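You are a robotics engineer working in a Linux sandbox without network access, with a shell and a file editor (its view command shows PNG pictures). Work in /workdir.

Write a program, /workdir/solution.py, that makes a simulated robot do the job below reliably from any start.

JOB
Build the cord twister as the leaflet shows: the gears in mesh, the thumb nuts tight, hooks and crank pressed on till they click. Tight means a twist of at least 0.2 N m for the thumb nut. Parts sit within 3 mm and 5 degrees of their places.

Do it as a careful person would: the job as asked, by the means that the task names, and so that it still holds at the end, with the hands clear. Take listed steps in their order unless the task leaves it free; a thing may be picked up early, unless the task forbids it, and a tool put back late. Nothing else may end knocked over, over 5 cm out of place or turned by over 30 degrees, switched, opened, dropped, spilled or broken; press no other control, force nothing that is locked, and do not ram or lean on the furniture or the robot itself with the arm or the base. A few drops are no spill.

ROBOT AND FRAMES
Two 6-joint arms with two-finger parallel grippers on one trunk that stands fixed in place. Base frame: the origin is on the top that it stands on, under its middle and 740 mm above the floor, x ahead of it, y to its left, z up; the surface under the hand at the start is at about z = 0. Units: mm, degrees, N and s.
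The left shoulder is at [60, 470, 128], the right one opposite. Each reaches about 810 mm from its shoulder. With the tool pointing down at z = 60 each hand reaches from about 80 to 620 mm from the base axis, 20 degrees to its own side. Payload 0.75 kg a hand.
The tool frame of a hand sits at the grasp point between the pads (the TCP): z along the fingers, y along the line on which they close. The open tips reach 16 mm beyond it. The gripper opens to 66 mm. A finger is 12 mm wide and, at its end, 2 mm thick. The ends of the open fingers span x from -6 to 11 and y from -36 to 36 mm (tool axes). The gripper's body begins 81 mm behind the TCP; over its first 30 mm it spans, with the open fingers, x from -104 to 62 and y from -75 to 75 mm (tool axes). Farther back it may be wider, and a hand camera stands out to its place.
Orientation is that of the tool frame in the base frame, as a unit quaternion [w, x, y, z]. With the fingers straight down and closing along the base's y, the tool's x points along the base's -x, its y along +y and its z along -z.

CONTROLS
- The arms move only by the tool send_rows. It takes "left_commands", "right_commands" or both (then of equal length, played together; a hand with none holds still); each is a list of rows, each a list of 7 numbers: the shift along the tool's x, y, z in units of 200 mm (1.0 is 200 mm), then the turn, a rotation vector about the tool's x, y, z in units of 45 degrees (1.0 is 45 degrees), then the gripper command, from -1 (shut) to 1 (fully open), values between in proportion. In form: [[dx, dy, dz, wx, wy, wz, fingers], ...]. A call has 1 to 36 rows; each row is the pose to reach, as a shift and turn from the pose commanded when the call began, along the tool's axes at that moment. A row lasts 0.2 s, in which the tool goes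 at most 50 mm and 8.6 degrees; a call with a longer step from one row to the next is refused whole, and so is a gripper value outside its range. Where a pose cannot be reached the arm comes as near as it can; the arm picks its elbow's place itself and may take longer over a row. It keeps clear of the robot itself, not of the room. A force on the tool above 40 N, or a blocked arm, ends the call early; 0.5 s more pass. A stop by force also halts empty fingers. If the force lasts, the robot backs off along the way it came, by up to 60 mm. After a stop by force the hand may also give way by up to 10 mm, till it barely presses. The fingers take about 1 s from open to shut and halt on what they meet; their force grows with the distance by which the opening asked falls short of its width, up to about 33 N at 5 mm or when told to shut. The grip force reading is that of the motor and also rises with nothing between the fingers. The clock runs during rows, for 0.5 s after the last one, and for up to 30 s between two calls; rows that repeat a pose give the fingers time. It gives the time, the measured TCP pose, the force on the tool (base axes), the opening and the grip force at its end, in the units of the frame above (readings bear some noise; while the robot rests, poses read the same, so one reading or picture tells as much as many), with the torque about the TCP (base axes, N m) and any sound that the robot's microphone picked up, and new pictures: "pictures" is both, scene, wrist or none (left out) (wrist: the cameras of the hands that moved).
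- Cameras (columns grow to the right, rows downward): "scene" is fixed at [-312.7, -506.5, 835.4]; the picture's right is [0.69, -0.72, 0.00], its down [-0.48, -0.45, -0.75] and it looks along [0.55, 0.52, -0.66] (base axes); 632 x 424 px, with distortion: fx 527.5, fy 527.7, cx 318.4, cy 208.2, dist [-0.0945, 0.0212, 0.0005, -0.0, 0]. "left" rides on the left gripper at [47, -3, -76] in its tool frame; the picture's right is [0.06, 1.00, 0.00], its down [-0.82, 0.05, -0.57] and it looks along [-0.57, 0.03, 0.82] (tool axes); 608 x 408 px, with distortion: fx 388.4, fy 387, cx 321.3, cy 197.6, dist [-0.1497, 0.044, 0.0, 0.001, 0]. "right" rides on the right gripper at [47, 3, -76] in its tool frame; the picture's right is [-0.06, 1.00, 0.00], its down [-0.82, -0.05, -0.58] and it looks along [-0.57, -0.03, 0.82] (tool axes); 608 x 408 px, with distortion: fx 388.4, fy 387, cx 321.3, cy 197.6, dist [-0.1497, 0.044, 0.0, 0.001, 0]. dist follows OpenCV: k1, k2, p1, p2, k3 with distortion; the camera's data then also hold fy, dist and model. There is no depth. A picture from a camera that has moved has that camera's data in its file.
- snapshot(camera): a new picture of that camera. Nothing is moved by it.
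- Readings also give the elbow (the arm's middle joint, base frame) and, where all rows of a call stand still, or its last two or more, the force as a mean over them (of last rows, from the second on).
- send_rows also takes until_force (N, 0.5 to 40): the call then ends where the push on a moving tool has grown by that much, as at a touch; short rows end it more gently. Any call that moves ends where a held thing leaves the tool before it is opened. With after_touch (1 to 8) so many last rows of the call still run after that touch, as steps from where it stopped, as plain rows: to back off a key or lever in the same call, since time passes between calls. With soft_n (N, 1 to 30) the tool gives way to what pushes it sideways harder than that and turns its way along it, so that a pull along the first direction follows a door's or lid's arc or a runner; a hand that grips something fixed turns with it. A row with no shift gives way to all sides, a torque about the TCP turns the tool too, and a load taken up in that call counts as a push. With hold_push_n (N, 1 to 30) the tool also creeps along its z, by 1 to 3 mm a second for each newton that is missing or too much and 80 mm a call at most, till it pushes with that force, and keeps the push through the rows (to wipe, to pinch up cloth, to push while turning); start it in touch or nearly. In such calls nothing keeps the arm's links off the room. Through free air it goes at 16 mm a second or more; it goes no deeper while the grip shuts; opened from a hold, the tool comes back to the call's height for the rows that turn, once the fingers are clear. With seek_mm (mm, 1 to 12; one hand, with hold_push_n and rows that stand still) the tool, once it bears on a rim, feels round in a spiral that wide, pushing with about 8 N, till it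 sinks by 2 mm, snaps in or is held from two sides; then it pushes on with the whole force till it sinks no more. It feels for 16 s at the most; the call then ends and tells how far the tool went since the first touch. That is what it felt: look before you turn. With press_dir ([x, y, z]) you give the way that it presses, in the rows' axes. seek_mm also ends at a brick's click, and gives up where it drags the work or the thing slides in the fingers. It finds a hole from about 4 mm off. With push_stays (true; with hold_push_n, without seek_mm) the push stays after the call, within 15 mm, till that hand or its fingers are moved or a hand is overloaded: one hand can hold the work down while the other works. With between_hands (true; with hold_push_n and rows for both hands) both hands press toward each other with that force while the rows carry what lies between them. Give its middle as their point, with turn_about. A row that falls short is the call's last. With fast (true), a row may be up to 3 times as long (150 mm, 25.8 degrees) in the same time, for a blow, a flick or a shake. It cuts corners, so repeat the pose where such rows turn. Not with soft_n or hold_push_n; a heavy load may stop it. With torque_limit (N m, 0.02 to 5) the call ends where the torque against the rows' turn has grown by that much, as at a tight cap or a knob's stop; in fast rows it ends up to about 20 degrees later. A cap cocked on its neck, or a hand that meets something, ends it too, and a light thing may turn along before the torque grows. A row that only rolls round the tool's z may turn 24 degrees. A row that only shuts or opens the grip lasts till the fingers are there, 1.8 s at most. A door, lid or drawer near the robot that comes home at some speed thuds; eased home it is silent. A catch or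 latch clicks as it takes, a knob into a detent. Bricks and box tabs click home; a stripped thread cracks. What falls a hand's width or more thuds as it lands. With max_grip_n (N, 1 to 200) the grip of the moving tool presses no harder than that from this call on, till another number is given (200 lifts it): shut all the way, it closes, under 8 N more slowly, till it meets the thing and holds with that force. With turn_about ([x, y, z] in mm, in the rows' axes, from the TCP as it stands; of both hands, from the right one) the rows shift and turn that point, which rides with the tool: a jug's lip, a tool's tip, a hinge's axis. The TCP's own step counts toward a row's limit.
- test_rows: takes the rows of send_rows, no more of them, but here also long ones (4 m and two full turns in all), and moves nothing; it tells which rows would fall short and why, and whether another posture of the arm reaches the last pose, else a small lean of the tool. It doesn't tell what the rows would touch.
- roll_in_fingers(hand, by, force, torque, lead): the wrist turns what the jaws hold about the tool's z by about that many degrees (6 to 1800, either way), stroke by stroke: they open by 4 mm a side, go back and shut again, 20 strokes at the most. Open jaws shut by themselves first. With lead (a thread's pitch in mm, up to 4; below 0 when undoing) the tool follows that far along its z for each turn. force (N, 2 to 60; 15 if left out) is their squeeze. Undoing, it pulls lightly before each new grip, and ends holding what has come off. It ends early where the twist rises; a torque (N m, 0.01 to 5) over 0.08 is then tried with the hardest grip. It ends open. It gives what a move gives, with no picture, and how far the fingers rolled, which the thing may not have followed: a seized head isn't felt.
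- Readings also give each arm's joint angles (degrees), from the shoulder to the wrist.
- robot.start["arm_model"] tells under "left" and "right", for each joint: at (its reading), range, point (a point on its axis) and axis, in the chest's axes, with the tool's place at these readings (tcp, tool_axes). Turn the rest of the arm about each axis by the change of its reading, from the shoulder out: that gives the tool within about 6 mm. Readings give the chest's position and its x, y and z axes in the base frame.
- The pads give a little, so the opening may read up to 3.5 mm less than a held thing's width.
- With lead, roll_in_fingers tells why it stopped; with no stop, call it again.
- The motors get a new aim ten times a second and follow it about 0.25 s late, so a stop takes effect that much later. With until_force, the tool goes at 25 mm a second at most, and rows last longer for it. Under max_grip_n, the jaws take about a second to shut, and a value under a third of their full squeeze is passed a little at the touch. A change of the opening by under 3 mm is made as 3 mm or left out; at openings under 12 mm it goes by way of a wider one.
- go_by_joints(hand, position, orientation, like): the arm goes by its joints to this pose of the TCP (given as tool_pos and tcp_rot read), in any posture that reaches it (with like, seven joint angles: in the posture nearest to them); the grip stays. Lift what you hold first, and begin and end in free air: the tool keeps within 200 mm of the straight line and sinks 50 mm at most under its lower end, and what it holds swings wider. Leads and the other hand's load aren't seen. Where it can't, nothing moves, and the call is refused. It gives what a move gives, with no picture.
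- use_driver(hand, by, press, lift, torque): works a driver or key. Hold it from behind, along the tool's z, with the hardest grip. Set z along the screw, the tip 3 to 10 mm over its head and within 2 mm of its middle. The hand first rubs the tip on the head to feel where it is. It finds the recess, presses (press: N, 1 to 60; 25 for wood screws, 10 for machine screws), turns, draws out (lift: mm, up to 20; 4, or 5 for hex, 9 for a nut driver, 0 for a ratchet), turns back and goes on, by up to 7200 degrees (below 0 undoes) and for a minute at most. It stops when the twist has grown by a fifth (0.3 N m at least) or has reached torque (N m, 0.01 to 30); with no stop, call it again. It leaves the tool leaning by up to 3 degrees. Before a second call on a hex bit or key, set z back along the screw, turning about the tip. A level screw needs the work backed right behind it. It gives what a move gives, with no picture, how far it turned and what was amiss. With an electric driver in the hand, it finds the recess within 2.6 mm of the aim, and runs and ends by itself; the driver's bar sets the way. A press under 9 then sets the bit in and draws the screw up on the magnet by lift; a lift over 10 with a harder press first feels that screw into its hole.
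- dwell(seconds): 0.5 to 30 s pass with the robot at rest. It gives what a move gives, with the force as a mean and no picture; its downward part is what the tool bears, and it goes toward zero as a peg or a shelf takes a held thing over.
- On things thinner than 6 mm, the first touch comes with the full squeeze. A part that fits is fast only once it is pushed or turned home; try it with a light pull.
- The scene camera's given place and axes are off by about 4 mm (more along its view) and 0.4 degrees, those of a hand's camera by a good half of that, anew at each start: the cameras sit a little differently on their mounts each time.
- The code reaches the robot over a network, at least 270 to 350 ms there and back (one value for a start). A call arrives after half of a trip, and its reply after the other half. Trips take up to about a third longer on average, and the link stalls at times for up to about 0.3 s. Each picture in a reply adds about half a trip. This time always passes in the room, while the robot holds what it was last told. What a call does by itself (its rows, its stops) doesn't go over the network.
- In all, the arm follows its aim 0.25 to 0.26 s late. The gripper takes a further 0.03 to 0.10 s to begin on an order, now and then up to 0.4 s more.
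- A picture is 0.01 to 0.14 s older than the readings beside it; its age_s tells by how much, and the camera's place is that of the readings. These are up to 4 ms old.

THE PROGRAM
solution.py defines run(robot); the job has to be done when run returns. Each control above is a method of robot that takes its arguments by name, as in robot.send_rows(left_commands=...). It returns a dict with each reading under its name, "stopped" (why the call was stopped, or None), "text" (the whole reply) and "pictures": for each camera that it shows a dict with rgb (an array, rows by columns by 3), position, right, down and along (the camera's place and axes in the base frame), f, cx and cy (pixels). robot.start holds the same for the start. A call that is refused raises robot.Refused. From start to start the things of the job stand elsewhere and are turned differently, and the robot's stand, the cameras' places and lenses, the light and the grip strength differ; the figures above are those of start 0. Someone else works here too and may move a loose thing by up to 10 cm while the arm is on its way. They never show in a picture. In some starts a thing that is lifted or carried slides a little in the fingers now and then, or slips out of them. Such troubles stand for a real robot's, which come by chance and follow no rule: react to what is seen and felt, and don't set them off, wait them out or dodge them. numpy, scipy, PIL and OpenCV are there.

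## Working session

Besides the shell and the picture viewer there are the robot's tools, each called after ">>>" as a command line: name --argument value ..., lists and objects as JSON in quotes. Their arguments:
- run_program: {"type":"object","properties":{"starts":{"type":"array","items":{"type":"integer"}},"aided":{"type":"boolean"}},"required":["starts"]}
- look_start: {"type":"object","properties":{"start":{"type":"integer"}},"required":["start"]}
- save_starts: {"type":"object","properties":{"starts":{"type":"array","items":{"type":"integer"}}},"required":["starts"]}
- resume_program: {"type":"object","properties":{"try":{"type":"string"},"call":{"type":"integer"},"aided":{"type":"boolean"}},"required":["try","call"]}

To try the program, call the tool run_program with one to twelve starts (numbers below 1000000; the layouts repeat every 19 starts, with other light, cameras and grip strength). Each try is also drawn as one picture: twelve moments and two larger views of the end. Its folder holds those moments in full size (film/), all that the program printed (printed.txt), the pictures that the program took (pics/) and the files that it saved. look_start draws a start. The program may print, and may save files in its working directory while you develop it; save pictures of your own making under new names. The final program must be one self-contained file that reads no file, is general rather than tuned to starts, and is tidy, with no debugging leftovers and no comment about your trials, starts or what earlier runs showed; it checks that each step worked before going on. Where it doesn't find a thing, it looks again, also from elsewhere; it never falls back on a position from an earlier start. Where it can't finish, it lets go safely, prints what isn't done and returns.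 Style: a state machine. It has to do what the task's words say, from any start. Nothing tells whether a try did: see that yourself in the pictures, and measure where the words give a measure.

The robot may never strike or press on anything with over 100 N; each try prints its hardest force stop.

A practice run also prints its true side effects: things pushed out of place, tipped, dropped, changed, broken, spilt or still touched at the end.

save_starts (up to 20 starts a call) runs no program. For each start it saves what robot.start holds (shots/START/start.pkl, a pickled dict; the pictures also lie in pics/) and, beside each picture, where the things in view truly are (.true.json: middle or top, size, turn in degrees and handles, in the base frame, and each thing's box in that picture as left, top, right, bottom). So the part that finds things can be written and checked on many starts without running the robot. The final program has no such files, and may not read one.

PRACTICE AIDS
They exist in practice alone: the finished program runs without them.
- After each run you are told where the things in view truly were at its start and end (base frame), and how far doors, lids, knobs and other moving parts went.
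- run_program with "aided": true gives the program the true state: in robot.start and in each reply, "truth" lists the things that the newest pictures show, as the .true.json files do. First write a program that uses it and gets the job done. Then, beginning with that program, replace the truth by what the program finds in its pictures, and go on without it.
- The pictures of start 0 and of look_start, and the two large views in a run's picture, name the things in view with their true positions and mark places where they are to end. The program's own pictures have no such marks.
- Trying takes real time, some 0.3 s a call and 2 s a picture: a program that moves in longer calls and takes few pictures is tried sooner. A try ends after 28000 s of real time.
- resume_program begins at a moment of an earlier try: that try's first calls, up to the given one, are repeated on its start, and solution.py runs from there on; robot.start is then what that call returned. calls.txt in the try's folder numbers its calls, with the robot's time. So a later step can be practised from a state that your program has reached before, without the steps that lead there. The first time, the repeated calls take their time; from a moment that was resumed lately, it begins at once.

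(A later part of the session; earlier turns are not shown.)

```bash
cd /workdir; sed -n 1,420p src/g_job.py
```

```text
# ---------------------------------------------------------------------------
# The job, as a state machine
# ---------------------------------------------------------------------------

# A step of the leaflet: the part, its place on the base, and the heights at which its bore meets the pin, at which
# it comes to rest by its weight, and at which it is home. The nuts are gone over twice.
Step = collections.namedtuple("Step", "kind place entry rest seat")
STEPS = ([Step("middle gear", MIDDLE_PIN, PIN_TOP, WASHER_TOP, WASHER_TOP),
          Step("crank gear", CRANK_PIN, PIN_TOP, WASHER_TOP, WASHER_TOP)]
         + [Step("small gear", pin, PIN_TOP, WASHER_TOP, WASHER_TOP) for pin in SMALL_PINS]
         + [Step("sleeve", post, POST_TOP, PLATE_TOP, PLATE_TOP) for post in POSTS]
         + [Step("cover", MIDDLE_PIN, POST_TOP, COVER_FOOT, COVER_FOOT)]
         + [Step("nut", post, POST_TOP, THREAD_TOP, COVER_TOP) for post in POSTS] * 2
         + [Step("hook", pin, SHAFT_TOP, CATCH_TOP, CATCH_FOOT) for pin in SMALL_PINS]
         + [Step("crank", CRANK_PIN, SHAFT_TOP, CATCH_TOP, CATCH_FOOT)])
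COVER_STEP = [step.kind for step in STEPS].index("cover")
# Turns of a part in itself that only a close look tells apart.
LIKENESSES = {kind: standing(360 / teeth, 90 / teeth) for kind, teeth in TEETH.items()}
LIKENESSES["nut"] = [np.eye(4), frame(Z * 13, turn(Y * 180))]
LIKENESSES["hook"] = [np.eye(4), frame(Z * 41.8, turn(X * 180))]
# Where the fingertips press a part home: the height on it, their opening and the greatest force.
PRESSES = {"cover": (25.0, SHUT, 10), "hook": (18.3, 7.0, 31), "crank": (22.2, SHUT, 31)}
UNDER_GLASS = {"green": "dim", "yellow": "wire", "red": "wire", "black": "wire"}
NUT_OPENING, THREAD_PITCH, TIGHT, VERY_TIGHT = 38.0, 1.0, 0.27, 0.35
PATIENCE = 14

# Where the hands look from (x, y, yaw), and how they view the base (distance, yaw, angle from the vertical).
LOOKOUTS = {"left": [(300, 560, 0), (300, 380, 0), (300, 200, 0), (300, 40, 0), (330, 60, -170), (330, 200, -170),
                     (330, 380, -170), (340, 540, 165), (230, 300, 90), (400, 380, 90), (400, 500, -90),
                     (400, 230, -90), (200, 350, -90)],
            "right": [(300, -230, 0), (300, -60, 0), (330, -60, 170), (330, -230, 170), (170, -280, 90),
                      (420, -280, 90)]}
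BASE_VIEWS = {"left": [(400, -50, 45), (260, -40, 30), (240, -50, 60), (260, 40, 30), (250, 90, 20), (260, -10, 10),
                       (260, -120, 10), (240, -170, 25), (300, -90, 40)],
              "right": [(300, 70, 40), (400, 60, 45), (450, 90, 50), (380, 30, 40), (280, 70, 55), (380, 110, 50)]}
# Where a part may be put down to be taken anew, and about where each hand does so.
SPOTS = [np.array([x, y, 0.0]) for x in range(110, 440, 25) for y in range(-155, 480, 25)]
STAGES = {"left": (240, 330, 0), "right": (220, -20, 0)}


def viewpoint(target, distance, yaw, slant):
    """The tool pose from which the hand's camera looks at a target."""
    rotation = hand_turn(yaw, slant - 35)
    return frame(target - rotation @ (distance * np.array([-0.57, 0, 0.82]) + (47, 0, -76)), rotation)


def tips_at(point, yaw, aside):
    """The pose of the hand pointing straight down with its fingertips, aside mm along its x, at a point."""
    return frame(point - hand_turn(yaw) @ (aside, 0, TIP_Z), hand_turn(yaw))


def levelled(pose):
    return flat(pose[:3, 3] * (1, 1, 0), heading(pose[:, 0]))


class Job:
    """Each state is a method that returns the next one. A Trouble leads to recover, and too many of them to finish."""

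    def __init__(self, robot):
        self.robot = robot
        self.left, self.right = Arm(robot, "left"), Arm(robot, "right")
        self.arm = self.left
        self.base = self.leaflet = None
        self.things, self.ghosts, self.built = [], [], {}
        self.done = self.surveys = self.troubles = 0
        self.base_lost = self.base_sure = self.fast = self.direct = False
        self.part = self.choice = self.opening = self.sighting = self.in_hand = None
        self.seat = self.target = self.nut = self.stroke = None

    def work(self):
        state = self.survey
        while state:
            state = self.attempt(state)
        left_over = [step.kind for step in dict.fromkeys(STEPS[self.done:])]
        print("Not done: " + ", ".join(left_over) if left_over else "The cord twister is built.")

    def attempt(self, state):
        try:
            return state()
        except Exception as trouble:
            print(f"Step {self.done + 1}, {state.__name__}: {trouble}")
            self.troubles += 1
            if self.troubles > PATIENCE + 3:
                return None
            return self.recover if self.troubles <= PATIENCE and self.done < len(STEPS) else self.finish

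    # What is known of the table

    @property
    def step(self):
        return STEPS[self.done]

    @property
    def holding(self):
        return self.in_hand is not None and self.arm.gap > HOLDS[self.part.kind].width - 6

    def mounted(self, but=None):
        """The solids of the parts that are built in, in the base's frame."""
        return [solid for thing in self.built.values() if thing is not but for solid in thing.solids]

    def fixed(self, but=None):
        solids = list(ROBOT)
        if self.base is not None:
            solids += [solid.moved(self.base) for solid in BASE + self.mounted(but)]
        leaflets = [flat((485, y, 0)) for y in (-100, 150, 400)] if self.leaflet is None else [self.leaflet]
        return solids + [solid.moved(leaflet) for leaflet in leaflets for solid in LEAFLET]

    def room(self, but=None):
        loose = [solid for thing in self.things if thing is not self.part for solid in thing.solids]
        return Room(self.fixed(but) + loose)

    def load(self):
        """Points of the held part, in the tool frame."""
        if self.in_hand is None:
            return []
        corners = corners_of(SHAPES[self.part.kind])
        if self.part.kind == "cover":
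            corners = np.linspace(*np.linspace(corners[[0, 4]], corners[[2, 6]], 12, axis=1), 16).reshape(-1, 3)
        return [apply(self.in_hand, corners)]

    def on_base(self, place):
        return all(abs(apply(inv(self.base), place)) < PLATE_RIM)

    def doubt(self, thing):
        """How often such a thing was not to be had at this place."""
        return sum(ghost.kind == thing.kind and norm(ghost.middle - thing.middle) < 20 for ghost in self.ghosts)

    # Ways to take a part and to set it in

    def seats(self):
        """The poses that the part of this step may have on the base, in the base's frame."""
        step = self.step
        yaws = np.arange(0, 360, 15.0)
        if step.kind == "cover":
            yaws = [0.0]
        elif step.kind in TEETH and self.done:
            contact, pitch = heading(np.subtract(step.place, MIDDLE_PIN)), 360 / TEETH[step.kind]
            lead = (heading(self.built[STEPS[0]].pose[:, 0]) - contact) / 15
            yaws = contact + 180 + pitch * (0.5 - lead + np.arange(TEETH[step.kind]))
        return [flat((*step.place, step.seat), yaw) for yaw in yaws]

    def placing(self, in_hand, room):
        """The cost, the seat and the opening of the best way to build the part in from this hold, or None."""
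        ways = []
        for seat in self.seats() if tilt_of(in_hand) > 132 else ():
            tool = self.base @ seat @ inv(in_hand)
            fit = fitness(self.left, tool, room, HOLDS[self.step.kind].width, 60)
            if fit:
                askew = abs(heading(-seat[:, 0])) / 150 if self.step.kind == "crank" else 0
                ways.append((fit[0] + abs(self.left.solve(tool)[5]) / 400 + askew, seat, fit[1]))
        return min(ways, key=lambda way: way[0], default=None)

    def grips(self, arm, thing, room):
        """The ways in which an arm can take a thing, as (cost, choice, opening), the best first."""
        ways, sunk = [], np.clip(-corners_of(thing.solids)[:, 2].min(), 0, 3)
        for cost, *choice in grip_choices(thing):
            tool = shifted(grip_on(thing, *choice), Z * sunk)
            fit = fitness(arm, tool, room, HOLDS[thing.kind].width)
            if fit:
                ways.append((cost + fit[0] + abs(arm.solve(tool)[5]) / 400, choice, fit[1]))
        return sorted(ways, key=lambda way: way[0])

    def final_grip(self, thing, room):
        """The best grip of the left hand on a thing from which it can be built in, or None."""
        best = None
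        for cost, choice, opening in self.grips(self.left, thing, room):
            if best and best[0] < cost + 1:
                break
            in_hand = inv(grip_on(thing, *choice)) @ thing.pose
            way = tilt_of(in_hand) > 134 and self.placing(in_hand, room)
            if way and (best is None or cost + way[0] < best[0]):
                best = cost + way[0], choice, opening
        return best

    def moving_grips(self, arm, thing, room):
        """The grips to move a thing with, as (cost, choice, opening, hold); those that can set it right come first."""
        ways = []
        for cost, choice, opening in self.grips(arm, thing, room):
            in_hand = inv(grip_on(thing, *choice)) @ thing.pose
            penalty = min((penalty for penalty, _, _ in releases(thing.kind, in_hand)), default=50)
            ways.append((cost + penalty, choice, opening, in_hand))
        return sorted(ways, key=lambda way: way[0])

    def staging(self, arm, in_hand, room):
        """A way to put the part down for the left hand (cost, pose when let go, pose at rest, opening), or None."""
        kind, ways = self.part.kind, []
        for penalty, held, rest in releases(kind, in_hand):
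            alike, wanted = plumb(rest) and kind != "cover", 12
            for spot in sorted(SPOTS, key=lambda spot: norm(spot - STAGES[arm.side])):
                places = [flat(spot, yaw) for yaw in range(0, 360, 30)]
                fits = [(fitness(arm, place @ held @ inv(in_hand), room, HOLDS[kind].width), place) for place in places
                        if room.free(Thing(kind, place @ rest))]
                fits = sorted((entry for entry in fits if entry[0]), key=lambda entry: entry[0][0])
                for (cost, opening), place in fits[:1 if alike else None]:
                    moved = Thing(kind, place @ rest)
                    final = self.final_grip(moved, room)
                    onward = [final] if final else self.moving_grips(self.left, moved, room)
                    if onward:
                        detour = 0 if final else 16 if arm is self.left else 24
                        ways.append((penalty + cost + detour + onward[0][0], place @ held, moved.pose, opening))
                        wanted -= (3 if alike else 1) * (1 if final else 0.3)
                if wanted <= 0:
                    break
        return min(ways, key=lambda way: way[0], default=None)

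    # Moves

    def use(self, arm):
        """Make this the working arm, with the other one out of its way."""
        for other in (self.left, self.right):
            if other is not arm and norm((other.pose - PARKED[other.side])[:3, 3]) > 30:
                other.follow(route(other, PARKED[other.side], self.room()))
        self.arm = arm or self.arm

    def travel(self, goal, picture=False):
        pace = 35.0 if self.in_hand is None else 22.0
        self.arm.follow(route(self.arm, goal, self.room(), self.load(), pace), picture)

    def view_from(self, poses, clearance=15):
        """Yield a picture from each of the poses that the working arm can get to."""
        arm, room = self.arm, self.room()
        for pose in poses:
            cost = strain(arm, pose, WIDE)
            if cost is not None and cost < 5 and room.clearance(pose, WIDE, True, self.load()) > clearance:
                arm.opening = WIDE if self.in_hand is None else SHUT
                try:
                    self.travel(pose, picture=True)
                except OutOfReach:
                    continue
                yield arm.look()

    def view_round(self, place, distance, count):
        """Yield so many pictures of a place from different sides."""
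        outwards = heading(place - SHOULDER[self.arm.side])
        sides = ((0, 25), (55, 25), (-55, 25), (0, 50), (110, 20), (-110, 20), (30, 45), (-30, 45), (160, 15))
        poses = [viewpoint(place, distance, outwards + aside, slant) for aside, slant in sides]
        return itertools.islice(self.view_from(poses), count)

    def descend(self, goal, heights=(10, 4, 0)):
        """Come down to a pose in short moves, each of which takes out what the last one left."""
        for height in heights:
            self.arm.go(backed(goal, height), pace=12)
        self.arm.settle(goal)

    def push(self, force, way):
        """Push down ever harder until the force is reached, the hand slips by more than a way, or (True) it clicks."""
        arm, start = self.arm, self.arm.pose
        for depth in range(7, 38, 3):
            arm.follow([arm.solve(shifted(start, -Z * depth))], pressing=True)
            self.note("push", depth, (arm.pose - start)[:3, 3], arm.push, arm.clicked)
            if arm.clicked or arm.push > force or norm((arm.pose - start)[:3, 3] * (2, 2, 1)) > way:
                break
        arm.relax()
        return arm.clicked

    def let_go(self, opening):
        self.arm.grip(opening)
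        self.in_hand = None
        self.rise()

    def rise(self):
        self.arm.go(raised(self.arm, backed(self.arm.pose, 45), 0), pace=15)

    # Measurements

    def relook(self, shots, reach):
        """Measure the part anew; tells whether it lies about as it was thought to."""
        part, about = self.part, frame(apply(self.part.pose, HOLDS[self.part.kind].point))
        others = [solid for thing in self.things if thing is not part and norm(thing.middle - part.middle) < 150
                  for solid in thing.solids]
        turns, tips = (0,) if plumb(part.pose) else (-12, -6, 0, 6, 12), (0,)
        if part.kind == "hook" and not plumb(part.pose):
            turns, tips = range(0, 360, 10) if reach > 5 else turns, np.array([90, 104]) - tilt_of(part.pose)
        across = towards(heading(part.pose[:, 2]) + 90)
        poses = [about @ frame(rotation=turn(Z * angle) @ turn(across * tip)) @ inv(about) @ part.pose @ likeness
                 for angle in turns for tip in tips for likeness in LIKENESSES.get(part.kind, [np.eye(4)])]
        rivals = [identify(part.kind, shots, poses, reach, others), refitted(part, shots[-1], others)][:len(shots)]
        for thing in rivals:
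            thing.score = support_of(thing, shots[-1:], others)
        thing = max(rivals, key=lambda thing: thing.score)
        self.note("relook", shots, thing)
        if thing.score < LOOKS[part.kind].near:
            raise Trouble(f"the {part.kind} is not where it was")
        change = step_between(grip_on(part, *self.choice), grip_on(thing, *self.choice))
        tipped = abs(tilt_of(thing.pose) - tilt_of(part.pose)) > (7 if self.direct else 30)
        part.pose = thing.pose
        return norm(change[:3]) < reach + 3 and norm(change[3:]) < 20 and not tipped

    def measure_hold(self):
        """Measure how the part sits in the fingers."""
        shot = self.arm.look()
        if not self.holding:
            raise Trouble(f"the {self.part.kind} has slipped out")
        fit = fit_held(shot, self.part.kind, self.in_hand)
        self.note("hold", shot, fit, self.in_hand)
        if fit.support > (0.5 if self.part.kind == "hook" else 0.4):
            self.in_hand = inv(shot.tool) @ fit.pose

    def base_marks(self, but=None):
        """The solids by which the base is measured, in its frame, and the parts that may hide them."""
        if self.done > COVER_STEP:
            return [solid for solid in BASE + self.mounted(but) if solid.paint and solid.corners[:, 2].max() > 40], []
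        if self.done == COVER_STEP:
            return [Solid(solid.corners, UNDER_GLASS.get(solid.paint, solid.paint),
                          solid.weight * (solid.paint == "green" or solid.corners[:, 2].max() > 22))
                    for solid in BASE + self.mounted(self.built.get(self.step))], []
        return BASE, [solid.moved(self.base) for solid in self.mounted()]

    def measure_base(self, shot, but=None, spread=(1, 1, 0.7, 0.15, 0.15, 0.4)):
        """The base's pose as this picture has it."""
        marks, others = self.base_marks(but)
        if self.in_hand is not None:
            others += [solid.moved(shot.tool @ self.in_hand) for solid in SHAPES[self.part.kind]]
        fit = Fit([shot], marks, self.base, spread, (10, 6, 3, 2), others)
        if fit.support < 0.7 or norm(fit.step[:2]) > 2.5:
            poses = [self.base @ flat((0, 0, 0), angle) for angle in range(-8, 9, 2)]
            guess = scan([shot], marks, poses, 14, others)[0]
            other = Fit([shot], marks, guess, (2, 2, 0.7, 0.15, 0.15, 1), (6, 3, 2), others)
            fit = other if other.support > fit.support + 0.03 else fit
        self.note("base", shot, fit, others, marks)
        if fit.support > (0.42 if self.done == COVER_STEP else 0.55) and fit.count > 15:
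            return fit.pose
        if self.base_sure:
            return self.base
        self.base_lost = True
        raise Trouble("the base is not where it was")

    def measure_built(self, shot, base, thing):
        """The fit of a part that is built in."""
        others = [solid.moved(base) for solid in self.mounted(thing)]
        turns = np.arange(4) * 90 / TEETH[thing.kind] if thing.kind in TEETH else (0,)
        if thing.kind in ("hook", "crank"):
            turns = [*range(-24, 25, 6), *range(36, 330, 12)]
        rises = range(0, 10, 3) if thing is self.built[self.step] else (0,)
        poses = [base @ thing.pose @ flat(Z * rise, angle) for angle in turns for rise in rises]
        pose = scan([shot], SHAPES[thing.kind], poses, 0.8, others)[0]
        fit = Fit([shot], SHAPES[thing.kind], pose, (0.4, 0.4, 3, 1, 1, 4), (4, 3, 2), others)
        self.note("built", shot, fit, thing, base)
        return fit

    def find(self, shots, wanted, known, where):
        """Find loose things on the table. A lost part is also sought on top of the base."""
        fallen = bool(self.ghosts) or self.surveys > 1
        found = find_things(shots, wanted, self.fixed(), known, self.doubt, where, fallen)
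        kind, floor = self.step.kind, COVER_TOP if self.done > COVER_STEP else PLATE_TOP
        if any(ghost.kind == kind for ghost in self.ghosts):
            known = [*known, *found, *(Thing(thing.kind, self.base @ thing.pose) for thing in self.built.values())]
            found += find_things(shots, {kind: 1}, self.fixed(), known, self.doubt, self.on_base, fallen, floor)
        found.sort(key=lambda thing: 0.15 * self.doubt(thing) - thing.score)
        surplus = [thing for thing in found if thing.kind == kind][wanted.get(kind, 0):]
        return [thing for thing in found if thing not in surplus]

    # States: finding things

    def survey(self):
        """Look over the whole table, from other places each time. The bare base also serves to calibrate the arms."""
        shift, swing = (35 * towards(140 * self.surveys), 20 * (-1) ** self.surveys) if self.surveys else (0, 0)
        self.surveys += 1
        self.part, shots = None, []
        for arm in (self.left, self.right):
            self.use(arm)
            shots += self.view_from(frame(np.add((x, y, 190), shift), hand_turn(yaw + swing))
                                    for x, y, yaw in LOOKOUTS[arm.side])
            if self.base is None:
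                fits = [fit for fit in map(find_base, shots) if fit]
                if not fits:
                    raise Trouble("the base is not to be seen")
                self.base = levelled(max(fits, key=lambda fit: fit.count).pose)
            shots += self.view_from(viewpoint(self.base[:3, 3] + Z * 10, distance, yaw + swing, slant)
                                    for distance, yaw, slant in BASE_VIEWS[arm.side])
        if not self.built:
            sightings = [(shot, inv(shot.tool) @ fit.pose, fit.evidence)
                         for shot, fit in zip(shots, map(find_base, shots))
                         if fit and norm((fit.pose - self.base)[:3, 3]) < 60]
            self.base = calibrate([self.left, self.right], sightings, self.base)
            for shot in shots:
                shot.refresh()
        if self.leaflet is None:
            self.leaflet = find_leaflet(shots, [solid.moved(self.base) for solid in BASE])
        wanted = collections.Counter([step.kind for step in set(STEPS) - set(self.built)] + ["peg board", "roll"])
        self.things = self.find(shots, wanted, [], lambda place: True)
        return self.choose

    def seek(self):
        """Look for a part round the place where it was last."""
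        lost, place = self.part, self.part.middle * (1, 1, 0)
        self.things = [thing for thing in self.things if thing is not lost]
        self.ghosts.append(lost)
        self.use(self.left if norm(place - SHOULDER["left"]) < norm(place - SHOULDER["right"]) + 120 else self.right)
        shots = list(self.view_round(place, 300, 3))
        found = self.find(shots, {lost.kind: 1}, self.things, lambda other: norm(other - place) < 170)
        self.note("found", [(thing.middle, thing.score) for thing in found])
        if not found or self.doubt(found[0]) > 2:
            return self.survey
        self.part = found[0]
        self.things.append(self.part)
        return self.plan

    def seek_base(self):
        self.use(self.left)
        shots, (marks, others) = list(self.view_round(self.base[:3, 3], 330, 3)), self.base_marks()
        places = [self.base[:3, 3], *patches(shots, Look("green", 40, PLATE_TOP, 0.3), [
            np.zeros_like(shot.hidden, bool) for shot in shots])[:2]]
        poses = [flat(place, heading(self.base[:, 0]) + angle) for place in places for angle in range(-42, 43, 3)]
        fit = Fit(shots, marks, scan(shots[:2], marks, poses, 20)[0], (5, 5, 1, 0.2, 0.2, 3))
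        self.note("base found", fit.support, step_between(self.base, fit.pose))
        self.base_lost, self.base_sure = False, fit.support > 0.35
        if self.base_sure:
            self.base = levelled(fit.pose)
        return self.recover

    # States: fetching a part

    def choose(self):
        if self.done == len(STEPS):
            return self.finish
        self.part = None
        if self.step in self.built:
            return self.reach_nut
```

```bash
cd /workdir; cat src/c_shapes.py; cat src/f_plan.py | sed -n 1,90p; cat tmp/hb1.py tmp/hb3.py tmp/r3.py
```

```text
# ---------------------------------------------------------------------------
# Shapes of the kit and of the hand. A part's origin is the middle of its bore's mouth, z runs up the bore.
# ---------------------------------------------------------------------------

PLATE_TOP, WASHER_TOP, PIN_TOP, POST_TOP = 11.0, 13.0, 23.0, 57.3
COVER_FOOT, COVER_TOP, THREAD_TOP, SHAFT_TOP = 36.0, 41.0, 47.0, 55.0
CATCH_TOP, CATCH_FOOT = 47.0, 46.0
MIDDLE_PIN, CRANK_PIN = (25.0, 0.0), (-35.3, 0.0)
SMALL_PINS = [tuple(MIDDLE_PIN + 45.3 * towards(angle)[:2]) for angle in (0, 120, -120)]
POSTS = [(-87.7, 0.0), (57.7, 51.9), (57.7, -51.9)]
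TEETH = {"middle gear": 24, "crank gear": 24, "small gear": 12}
PAD_X, TIP_Z = 2.8, 16.2


def gear(paint, teeth, root, tip, hub, shaft):
    middle = (root + tip) / 2
    tooth = [(radius, side * width, z) for radius, width in ((root - 0.5, 1.8), (middle, 1.6), (tip, 0.7))
             for side in (-1, 1) for z in (0.2, 6.4)] + [(root - 0.5, 0, 7.8), (tip - 0.6, 0, 7.6)]
    solids = [Solid(apply(flat((0, 0, 0), k * 360 / teeth), tooth), paint) for k in range(teeth)]
    solids.append(drum(paint, (root, 0.2), (root, 7.6)))
    solids.append(drum("steel" if paint == "white" else paint, (hub, 8), (hub, 21), (hub - 0.8, 21.8)))
    if shaft:
        solids.append(drum("steel", (4.7, 22), (4.7, 31.5), weight=0.4))
        solids.append(drum("steel", (3.5, 32), (3.5, 40.3), (2.2, 42)))
    return solids


def wire(path):
    """A bent steel wire in the plane y = 0, through points (x, z)."""
    bead = 1.2 * unit(np.array([(x, y, z) for x in (-1, 0, 1) for y in (-1, 0, 1) for z in (-1, 0, 1) if x or y or z]))
    return [Solid(np.vstack([bead + (x, 0, z) for x, z in ends]), "wire", weight=0.5) for ends in zip(path, path[1:])]


KNURL_CREASES = [(3.3, 13, 90, 90), (12.7, 13, 0, 90), (12.7, 4.1, -90, 0)]
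COLLAR_CREASES = [(3.3, 0, -90, -90), (6.95, 0, -90, 0), (6.95, 4.1, -90, 0)]
HOOK_CREASES = [(3.75, 0, -90, -90), (8, 0, -90, 0), (8, 15.3, 0, 45), (5, 18.4, 45, 90)]
HOOK_BODY = [drum("steel", (8, 0), (8, 15.3), (5, 18.4), creases=HOOK_CREASES)] + wire([(0, 18.4), (0, 23.6)])
HOOK_LOOP = wire([(0, 23.6)] + [(0, 32.8) + 7.75 * towards(angle)[:2] for angle in np.linspace(-48, 183, 9)])
SHAPES = {
    "middle gear": gear("white", 24, 27.1, 32.0, 11.9, False),
    "crank gear": gear("red", 24, 27.1, 32.0, 11.9, True),
    "small gear": gear("yellow", 12, 12.0, 17.0, 9.9, True),
    "sleeve": [drum("black", (8, 0.2), (8, 24.8), creases=[(3.5, 24.8, 90, 90), (8, 24.8, 0, 90)])],
    "cover": [block("glass", (-127, 63), (-66, 66), (0, 5), hides=False), drum("black", (9.9, 5), (9.9, 24), (9, 25))],
    "nut": [drum("yellow", (12.7, 4.1), (12.7, 13), creases=KNURL_CREASES),
            drum("yellow", (6.95, 0), (6.95, 4.1), creases=COLLAR_CREASES)],
    "hook": HOOK_BODY + HOOK_LOOP,
    "crank": [drum("black", (9, 0), (9, 17.2)), block("black", (-8.6, 37.3), (-6.5, 6.5), (17.2, 22.2)),
              drum("red", (5.7, 22.2), (7.8, 24.3), (7.8, 44), (5.7, 46.1), at=(29.9, 0))],
    "peg board": [block("wood", (-100, 100), (-30, 30), (0, 8)), drum("wood", (4, 8), (4, 25), at=(79, 20.5))]
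    + [drum("wood", (3.2, 8), (3.2, 20), at=(x, -7.5)) for x in (-77.5, -26, 25.5, 77.5)],
    "roll": [drum("wood", (18, 0), (18, 76), (6, 85)), drum("wood", (5, 85), (5, 97))],
}
# The plate is made of tiles, since the lens bends long edges.
PLATE_RIM, BASE = np.array([104.7, 69.7, np.inf]), []
for x, y in itertools.product((-105, -52.5, 0, 52.5), (-70, -23.3, 23.3)):
    tile = block("green", (x, x + 52.5), (y, y + 46.7), (0, PLATE_TOP - 1.4), weight=0)
    tile.corners = np.clip(tile.corners, -PLATE_RIM, PLATE_RIM)
    top = np.clip(tile.corners[1::2] + 1.4 * Z, 1.4 - PLATE_RIM, PLATE_RIM - 1.4)
    BASE += [tile, Solid([*tile.corners[1::2], *top], "green")]
for pin in [MIDDLE_PIN, CRANK_PIN, *SMALL_PINS]:
    BASE.append(drum("yellow", (8, PLATE_TOP), (8, WASHER_TOP), at=pin))
    BASE.append(drum("steel", (2.8, WASHER_TOP), (2.8, PIN_TOP - 1), (1.8, PIN_TOP), at=pin, weight=0.3))
for post in POSTS:
    BASE.append(drum(None, (3, PLATE_TOP), (3, 43), at=post))
    BASE.append(drum("steel", (3, 43), (3, POST_TOP - 1.2), (2, POST_TOP - 0.2), at=post, weight=0.5))

# The leaflet's origin is the middle of its foot; it leans back along x, and two green prints give it away.
LEAFLET_FACE = frame(rotation=turn(Y * 30))
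LEAFLET = [block(None, (x - 5, x + 5), (y - 8, y + 113), (0, min(265, 8 + 1.73 * (x + 6))))
           for x in range(0, 176, 6) for y in range(-210, 210, 105)]
LEAFLET_PRINTS = [np.array([(-73, 16), (-176, 16), (-176, 85), (-73, 85)]),
                  np.array([(83, 40), (-9, 18), (-32, 60), (60, 82)])]
ROBOT = [drum(None, (52, 0), (52, 50)), drum(None, (36, 0), (36, 400))]
for shoulder in SHOULDER.values():
    ROBOT += [Solid([(shoulder[0] + x, shoulder[1] + side * y, z) for side in (-1, 1) for z in (0, 8)
                     for x, y in ((115, 43), (54, 102), (-39, 102), (-210, 50))]),
              drum(None, (70, 0), (70, 170), at=shoulder)]
# Round its feet the robot keeps its hands out of these discs: middle, radius, lower and upper face.
KEEP_OUT = [(SHOULDER["left"][:2], 117, 36, 86), (SHOULDER["right"][:2], 117, 36, 86), (np.zeros(2), 58, 36, 62)]

FINGER = np.array([(-1.9, 0, TIP_Z), (8.1, 0, TIP_Z), (8.1, 1.75, TIP_Z), (-16, 2.35, -41.3), (20.1, 25, -41.3),
                   (-16, 25, -41.3)])
FINGER_SHADOW = np.array([(-2.6, -0.6, TIP_Z + 0.5), (8.8, -0.6, TIP_Z + 0.5), (8.8, 2.6, TIP_Z + 0.5),
                          (-24, 2.6, -70), (21.5, 26, -41.3), (24, 34, -55), (-24, 70, -70), (4, 70, -25)])


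def pair(points, gap):
    """The same points on both fingers, in the tool frame."""
    one = points + (0, gap / 2, 0)
    return [one, one * (1, -1, 1)]


# Where a part is held: its width there, the height in it that the fingertips stay above when it stands, and the
# point of it that is taken when it lies.
Hold = collections.namedtuple("Hold", "width floor point")
HOLDS = {
    "middle gear": Hold(24, 10.0, (0, 0, 16)), "crank gear": Hold(24, 10.0, (0, 0, 16)),
    "small gear": Hold(20, 10.0, (0, 0, 16)), "sleeve": Hold(16, 12.0, (0, 0, 16)), "cover": Hold(20, 7.0, (0, 0, 12)),
    "nut": Hold(26, 2.6, (0, 0, 8.5)), "hook": Hold(16, 3.0, (0, 0, 8.5)), "crank": Hold(16, 25.0, (29.9, 0, 35)),
}
# The tilts of its bore at which a part comes to rest, if that is not only upright.
RESTS = {"crank gear": (0, 131), "small gear": (0, 112), "sleeve": (0, 90), "nut": (0, 90, 180),
         "hook": (90,), "crank": (90,)}
TIPS = np.array([(-1.9, 0, TIP_Z), (8.1, 0, TIP_Z)])


def pad_of(kind):
    return np.array([0.0 if kind == "nut" else PAD_X, 0, 12.5])

# ---------------------------------------------------------------------------
# Room for the hand: grips and ways that keep clear of everything known
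# ---------------------------------------------------------------------------

HOME = {"left": np.array([270.0, 330.0, 0.0]), "right": np.array([270.0, -300.0, 0.0])}
PARKED = {"left": frame((260, 450, 200), DOWN), "right": frame((270, -420, 220), DOWN)}
FINGER_POINTS = np.array([(x, y, TIP_Z - up) for up in (0, 3, 6, 10, 15, 21, 28, 37, 47, 58)
                          for x in np.linspace(-1.9 - 0.245 * up, 8.1 + 0.21 * up, 4) for y in (0, 1.8 + 0.4 * up)])
BODY_POINTS = np.array([(x, y, -81) for x in np.linspace(-104, 62, 11) for y in np.linspace(-75, 75, 9)]
                       + [(x, y, z) for x in (-104, -20, 62) for y in (-75, 0, 75) for z in (-111,)]
                       + [(x, y, -60) for x in (-26, 26) for y in (-62, -30, 30, 62)]
                       + [point for z in (-160, -230) for point in ring(58, z, 8)])


class Room:
    """A map of heights over the table, widened by a little and by more."""

    CORNER, SIZE = np.array([-250, -800]), (1100, 1700)

    def __init__(self, solids):
        heights = np.zeros(self.SIZE, np.float32)
        for solid in sorted(solids, key=lambda solid: solid.corners[:, 2].max()):
            polygon = cv2.convexHull(np.int32(np.round((solid.corners[:, :2] - self.CORNER)[:, ::-1])))
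            cv2.fillConvexPoly(heights, polygon, float(solid.corners[:, 2].max()))
        self.tight = cv2.dilate(heights, np.ones((3, 3)))
        self.loose = cv2.dilate(heights, np.ones((13, 13)))

    def above(self, points, heights):
        cells = np.clip(np.round(points[:, :2] - self.CORNER).astype(int), 0, np.array(self.SIZE) - 1)
        return (points[:, 2] - heights[cells[:, 0], cells[:, 1]]).min()

    def free(self, thing, margin=14):
        """Whether there is bare table under and round a thing."""
        corners = corners_of(thing.solids)[:, :2] - self.CORNER
        low, high = np.int32(corners.min(0) - margin), np.int32(corners.max(0) + margin)
        mask = np.zeros(high - low, np.uint8)
        polygon = cv2.convexHull(np.int32(corners - low)[:, ::-1].copy())
        cv2.fillConvexPoly(mask, polygon, 1)
        cv2.polylines(mask, [polygon], True, 1, 2 * margin)
        return not self.tight[low[0]:high[0], low[1]:high[1]][mask > 0].any()

    def clearance(self, pose, opening, loosely=False, load=()):
        """How far the hand, and the points of a load, are above what stands under them."""
        fingers = apply(pose, np.vstack([*pair(FINGER_POINTS, opening), *load]))
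        return min(self.above(fingers, self.loose if loosely else self.tight),
                   self.above(apply(pose, BODY_POINTS), self.loose) - 4)


def leeway(side, joints, opening):
    """How far the hand is from where the robot will not let it go."""
    tool, gaps = forward(side, joints), [50.0]
    for middle, radius, low, high in KEEP_OUT:
        if norm(tool[:2, 3] - middle) < radius + 150:
            points = apply(tool, np.vstack([*pair(FINGER_POINTS, opening), BODY_POINTS]))
            points = np.vstack([tool[:3, 3], points])
            outside = np.array([norm(points[:, :2] - middle) - radius, low - points[:, 2], points[:, 2] - high])
            gaps += [outside.max(0).min(), norm(np.maximum(outside[:, 0], 0)) - 16]
    return min(gaps)


def backed(pose, height):
    """The pose lifted by a height; near the robot's feet it is drawn away from them as well."""
    for middle, radius, _, _ in KEEP_OUT:
        if norm(pose[:2, 3] - middle) < radius + 45:
            return shifted(pose, height * np.r_[0.7 * unit(pose[:2, 3] - middle), 1])
    return shifted(pose, Z * height)


def strain(arm, pose, opening):
    """How awkward a pose is for an arm: 0 well inside its ranges, more where it has failed, None outside."""
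    joints = arm.solve(pose)
    gap = leeway(arm.side, joints, opening) if within_limits(joints) else -np.inf
    if gap < -5:
        return None
    spare = np.minimum(joints - JOINT_LOW, JOINT_HIGH - joints)
    misses = [step_between(pose, failure) for failure in arm.failures]
    failures = sum(norm(miss[:3]) < 48 and norm(miss[3:]) < 20 for miss in misses)
    near_limits = np.maximum(0, 1 - spare / (20, 10, 25, 40, 20, 25)).sum()
    return near_limits + max(0, 8 - gap) / 3 + 3 * max(0, -gap) + 5 * failures


def raised(arm, pose, height):
    """The pose lifted to a height, drawn towards the arm's home as far as it takes to be reached."""
    lifted = shifted(pose, Z * max(0, height - pose[2, 3]))
    inwards = unit((HOME[arm.side] - pose[:3, 3]) * (1, 1, 0))
    return next((shifted(lifted, inwards * way) for way in range(0, 160, 10)
                 if arm.reaches(shifted(lifted, inwards * way))), lifted)


"""hook benchmark: hb1.py tag [globs]"""
from rp import *
import multiprocessing as mp,core,sys
def setup(run):
    R=Replay(run);j=R.job;d=pickle.load(open(f'tmp/hb/{run}.pkl','rb'))
    j.left.errors,j.right.errors,j.base,j.leaflet=d['eL'],d['eR'],d['base'],d['leaflet'];j.things=[Thing(*t) for t in d['things']];j.surveys=1
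    return R,j,d
def test(run):
    R,j,d=setup(run);S=[R.shot(c) for c in d['calls']];seen=[];ident=core.identify;t0=time.time()
    def spy(kind,views,*a,**k):
        t=ident(kind,views,*a,**k);t.calls=[v.call for v in views];t.raw=t.score;seen.append(t);return t
    core.identify=spy;F=find_things(S,{'hook':3},j.fixed(),j.things,j.doubt,lambda p:True,False);core.identify=ident
    return run,d['T'],[dict(pose=t.pose,score=t.score,raw=t.raw,calls=t.calls,mid=t.middle,chosen=t in F) for t in seen],time.time()-t0
def report(res):
    rows=[];false=[]
    for run,T,C,dt in res:
        for c,yaw in T:
            near=[x for x in C if norm((x['mid']-c)[:2])<22]
            b=max(near,key=lambda x:x['score'],default=None)
            rows.append((run[9:],0,0,99,False) if b is None else (run[9:],b['score'],wrap(heading(b['pose'][:,2])-yaw+90),norm((b['mid']-c)[:2]),b['chosen']))
        if len(T)==3: false+=[(x['score'],run[9:],np.int32(x['mid'][:2]).tolist()) for x in C if all(norm((x['mid']-c)[:2])>35 for c,_ in T)]
    sc=np.array([r[1] for r in rows]);he=np.abs([r[2] for r in rows])
    print('n',len(rows),'score pct',np.percentile(sc,[0,3,10,25,50]).round(2),'heading<25',(he<25).sum(),'>155',(he>155).sum(),'other',((he>=25)&(he<=155)).sum(),'unchosen',sum(not r[4] for r in rows),'time %.0f'%np.mean([r[3] for r in res]))
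    print('low',[(r[0],round(float(r[1]),2),round(r[2])) for r in sorted(rows,key=lambda r:r[1])[:8]])
    print('false',[(round(float(f[0]),2),*f[1:]) for f in sorted(false)[::-1][:8]])
if __name__=='__main__':
    res=mp.Pool(2).map(test,[r for p in sys.argv[2].split(',') for r in runs(p)],1);pickle.dump(res,open(f'tmp/hb_{sys.argv[1]}.pkl','wb'));report(res)
"""replay the hook relooks of dev runs"""
from st import *
import multiprocessing as mp,sys
def test(run):
    out=[];prev=None
    for c,l in lines(run,' relook hook'):
        state=[x for k,x in lines(run,' (LOCATE|GRASP) ') if k<c or (k==c and 'LOCATE' in x)][-1];c0=int(state.split()[0]);j=job_at(run,c0)
        grasp='GRASP' in state
        if j.part is None or j.part.kind!='hook': continue
        try: shots=[shot_at(j,run,k) for k in ([c0,c] if grasp else [c])]
        except Exception: continue
        old=float(l.split()[3]);mid=np.array(re.findall(r'-?[\d.]+',l.split('[')[1].split(']')[0]),float);t0=time.time();start=j.part.pose
        def go():
            try: j.relook(shots,3 if grasp else 10)
            except Trouble: pass
            return Quiet.notes[-1][2]
        t=go();dt=time.time()-t0;row=[run[9:],c,grasp,old,t.score,norm(t.middle-mid),grain(t.pose,shots[-1:]),dt,np.nan]
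        if not grasp and old>0.45 and not plumb(start):
            j.part.pose=flat(t.middle+(3,-3,0),172)@frame(-t.middle)@t.pose;u=go();row[-1]=norm(u.middle-t.middle)+abs(wrap(heading(u.pose[:,2])-heading(t.pose[:,2])))/5
        out.append(row)
    return out
if __name__=='__main__':
    rows=sum(mp.Pool(2).map(test,[r for p in sys.argv[1].split(',') for r in runs(p)],1),[]);pickle.dump(rows,open('tmp/hb3.pkl','wb'))
    A=np.array([r[2:] for r in rows],float)
    for g in (0,1):
        B=A[A[:,0]==g];print('grasp' if g else 'locate',len(B),'old',np.percentile(B[:,1],[0,5,50]).round(2),'new',np.percentile(B[:,2],[0,5,50]).round(2),'grain',np.percentile(B[:,4],[50,90,97,100]).round(3),'t %.1f'%B[:,5].mean())
    F=A[~np.isnan(A[:,6]),6];print('from reversed: ok',(F<4).sum(),'of',len(F))
    for r in rows:
        if r[4]<r[3]-0.08 or r[5]>3 or r[4]<0.42: print(r[0],r[1],'G' if r[2] else 'L','old %.2f new %.2f moved %.1f grain %.3f'%tuple(r[3:7]))
from rp import *
import sys
R=Replay('041_start148');j=R.job
eL,eR,j.base,j.leaflet,T=pickle.load(open('tmp/r148.pkl','rb'));j.right.errors=eR;j.surveys=1
j.done=15;j.built={s:Thing(s.kind,flat((*s.place,s.seat))) for s in STEPS[:12]};j.choice=(0,0,0,0,0,0)
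rng=np.random.default_rng(int(sys.argv[1]))
def D(t): return '%.2f z%.0f h%.0f t%.0f'%(t.score,t.middle[2],heading(t.pose[:,2]),tilt_of(t.pose))
def relook(cs,reach,gap=66):
    shots=[R.shot(c,gap if c==cs[-1] else 66) for c in cs]
    try: j.relook(shots,reach)
    except Trouble as e: pass
    return '%d: %s'%(cs[-1],D(Quiet.notes[-1][2]))
def seek(a,b):
    shots=R.shots(a,b);j.things=[t for t in j.things if t is not j.part];j.ghosts.append(j.part);place=j.part.middle*(1,1,0)
    F=j.find(shots,{'hook':1},j.things,lambda o:norm(o-place)<170)
    if F: j.part=F[0];j.things.append(F[0])
    return 'seek '+(D(F[0]) if F else '-')
for k in range(4):
    j.left.errors=eL+rng.normal(0,0.01,len(eL))*ERRORS_SPREAD;j.things=[Thing(*t) for t in T];j.ghosts=[]
    j.part=min(j.things,key=lambda t:norm(t.middle-(456,102,8)))
    print(' | '.join([relook([605],10),seek(607,609),relook([611],10),relook([611,613],3,30),seek(616,618),relook([619],10),seek(621,623)]),flush=True)
```

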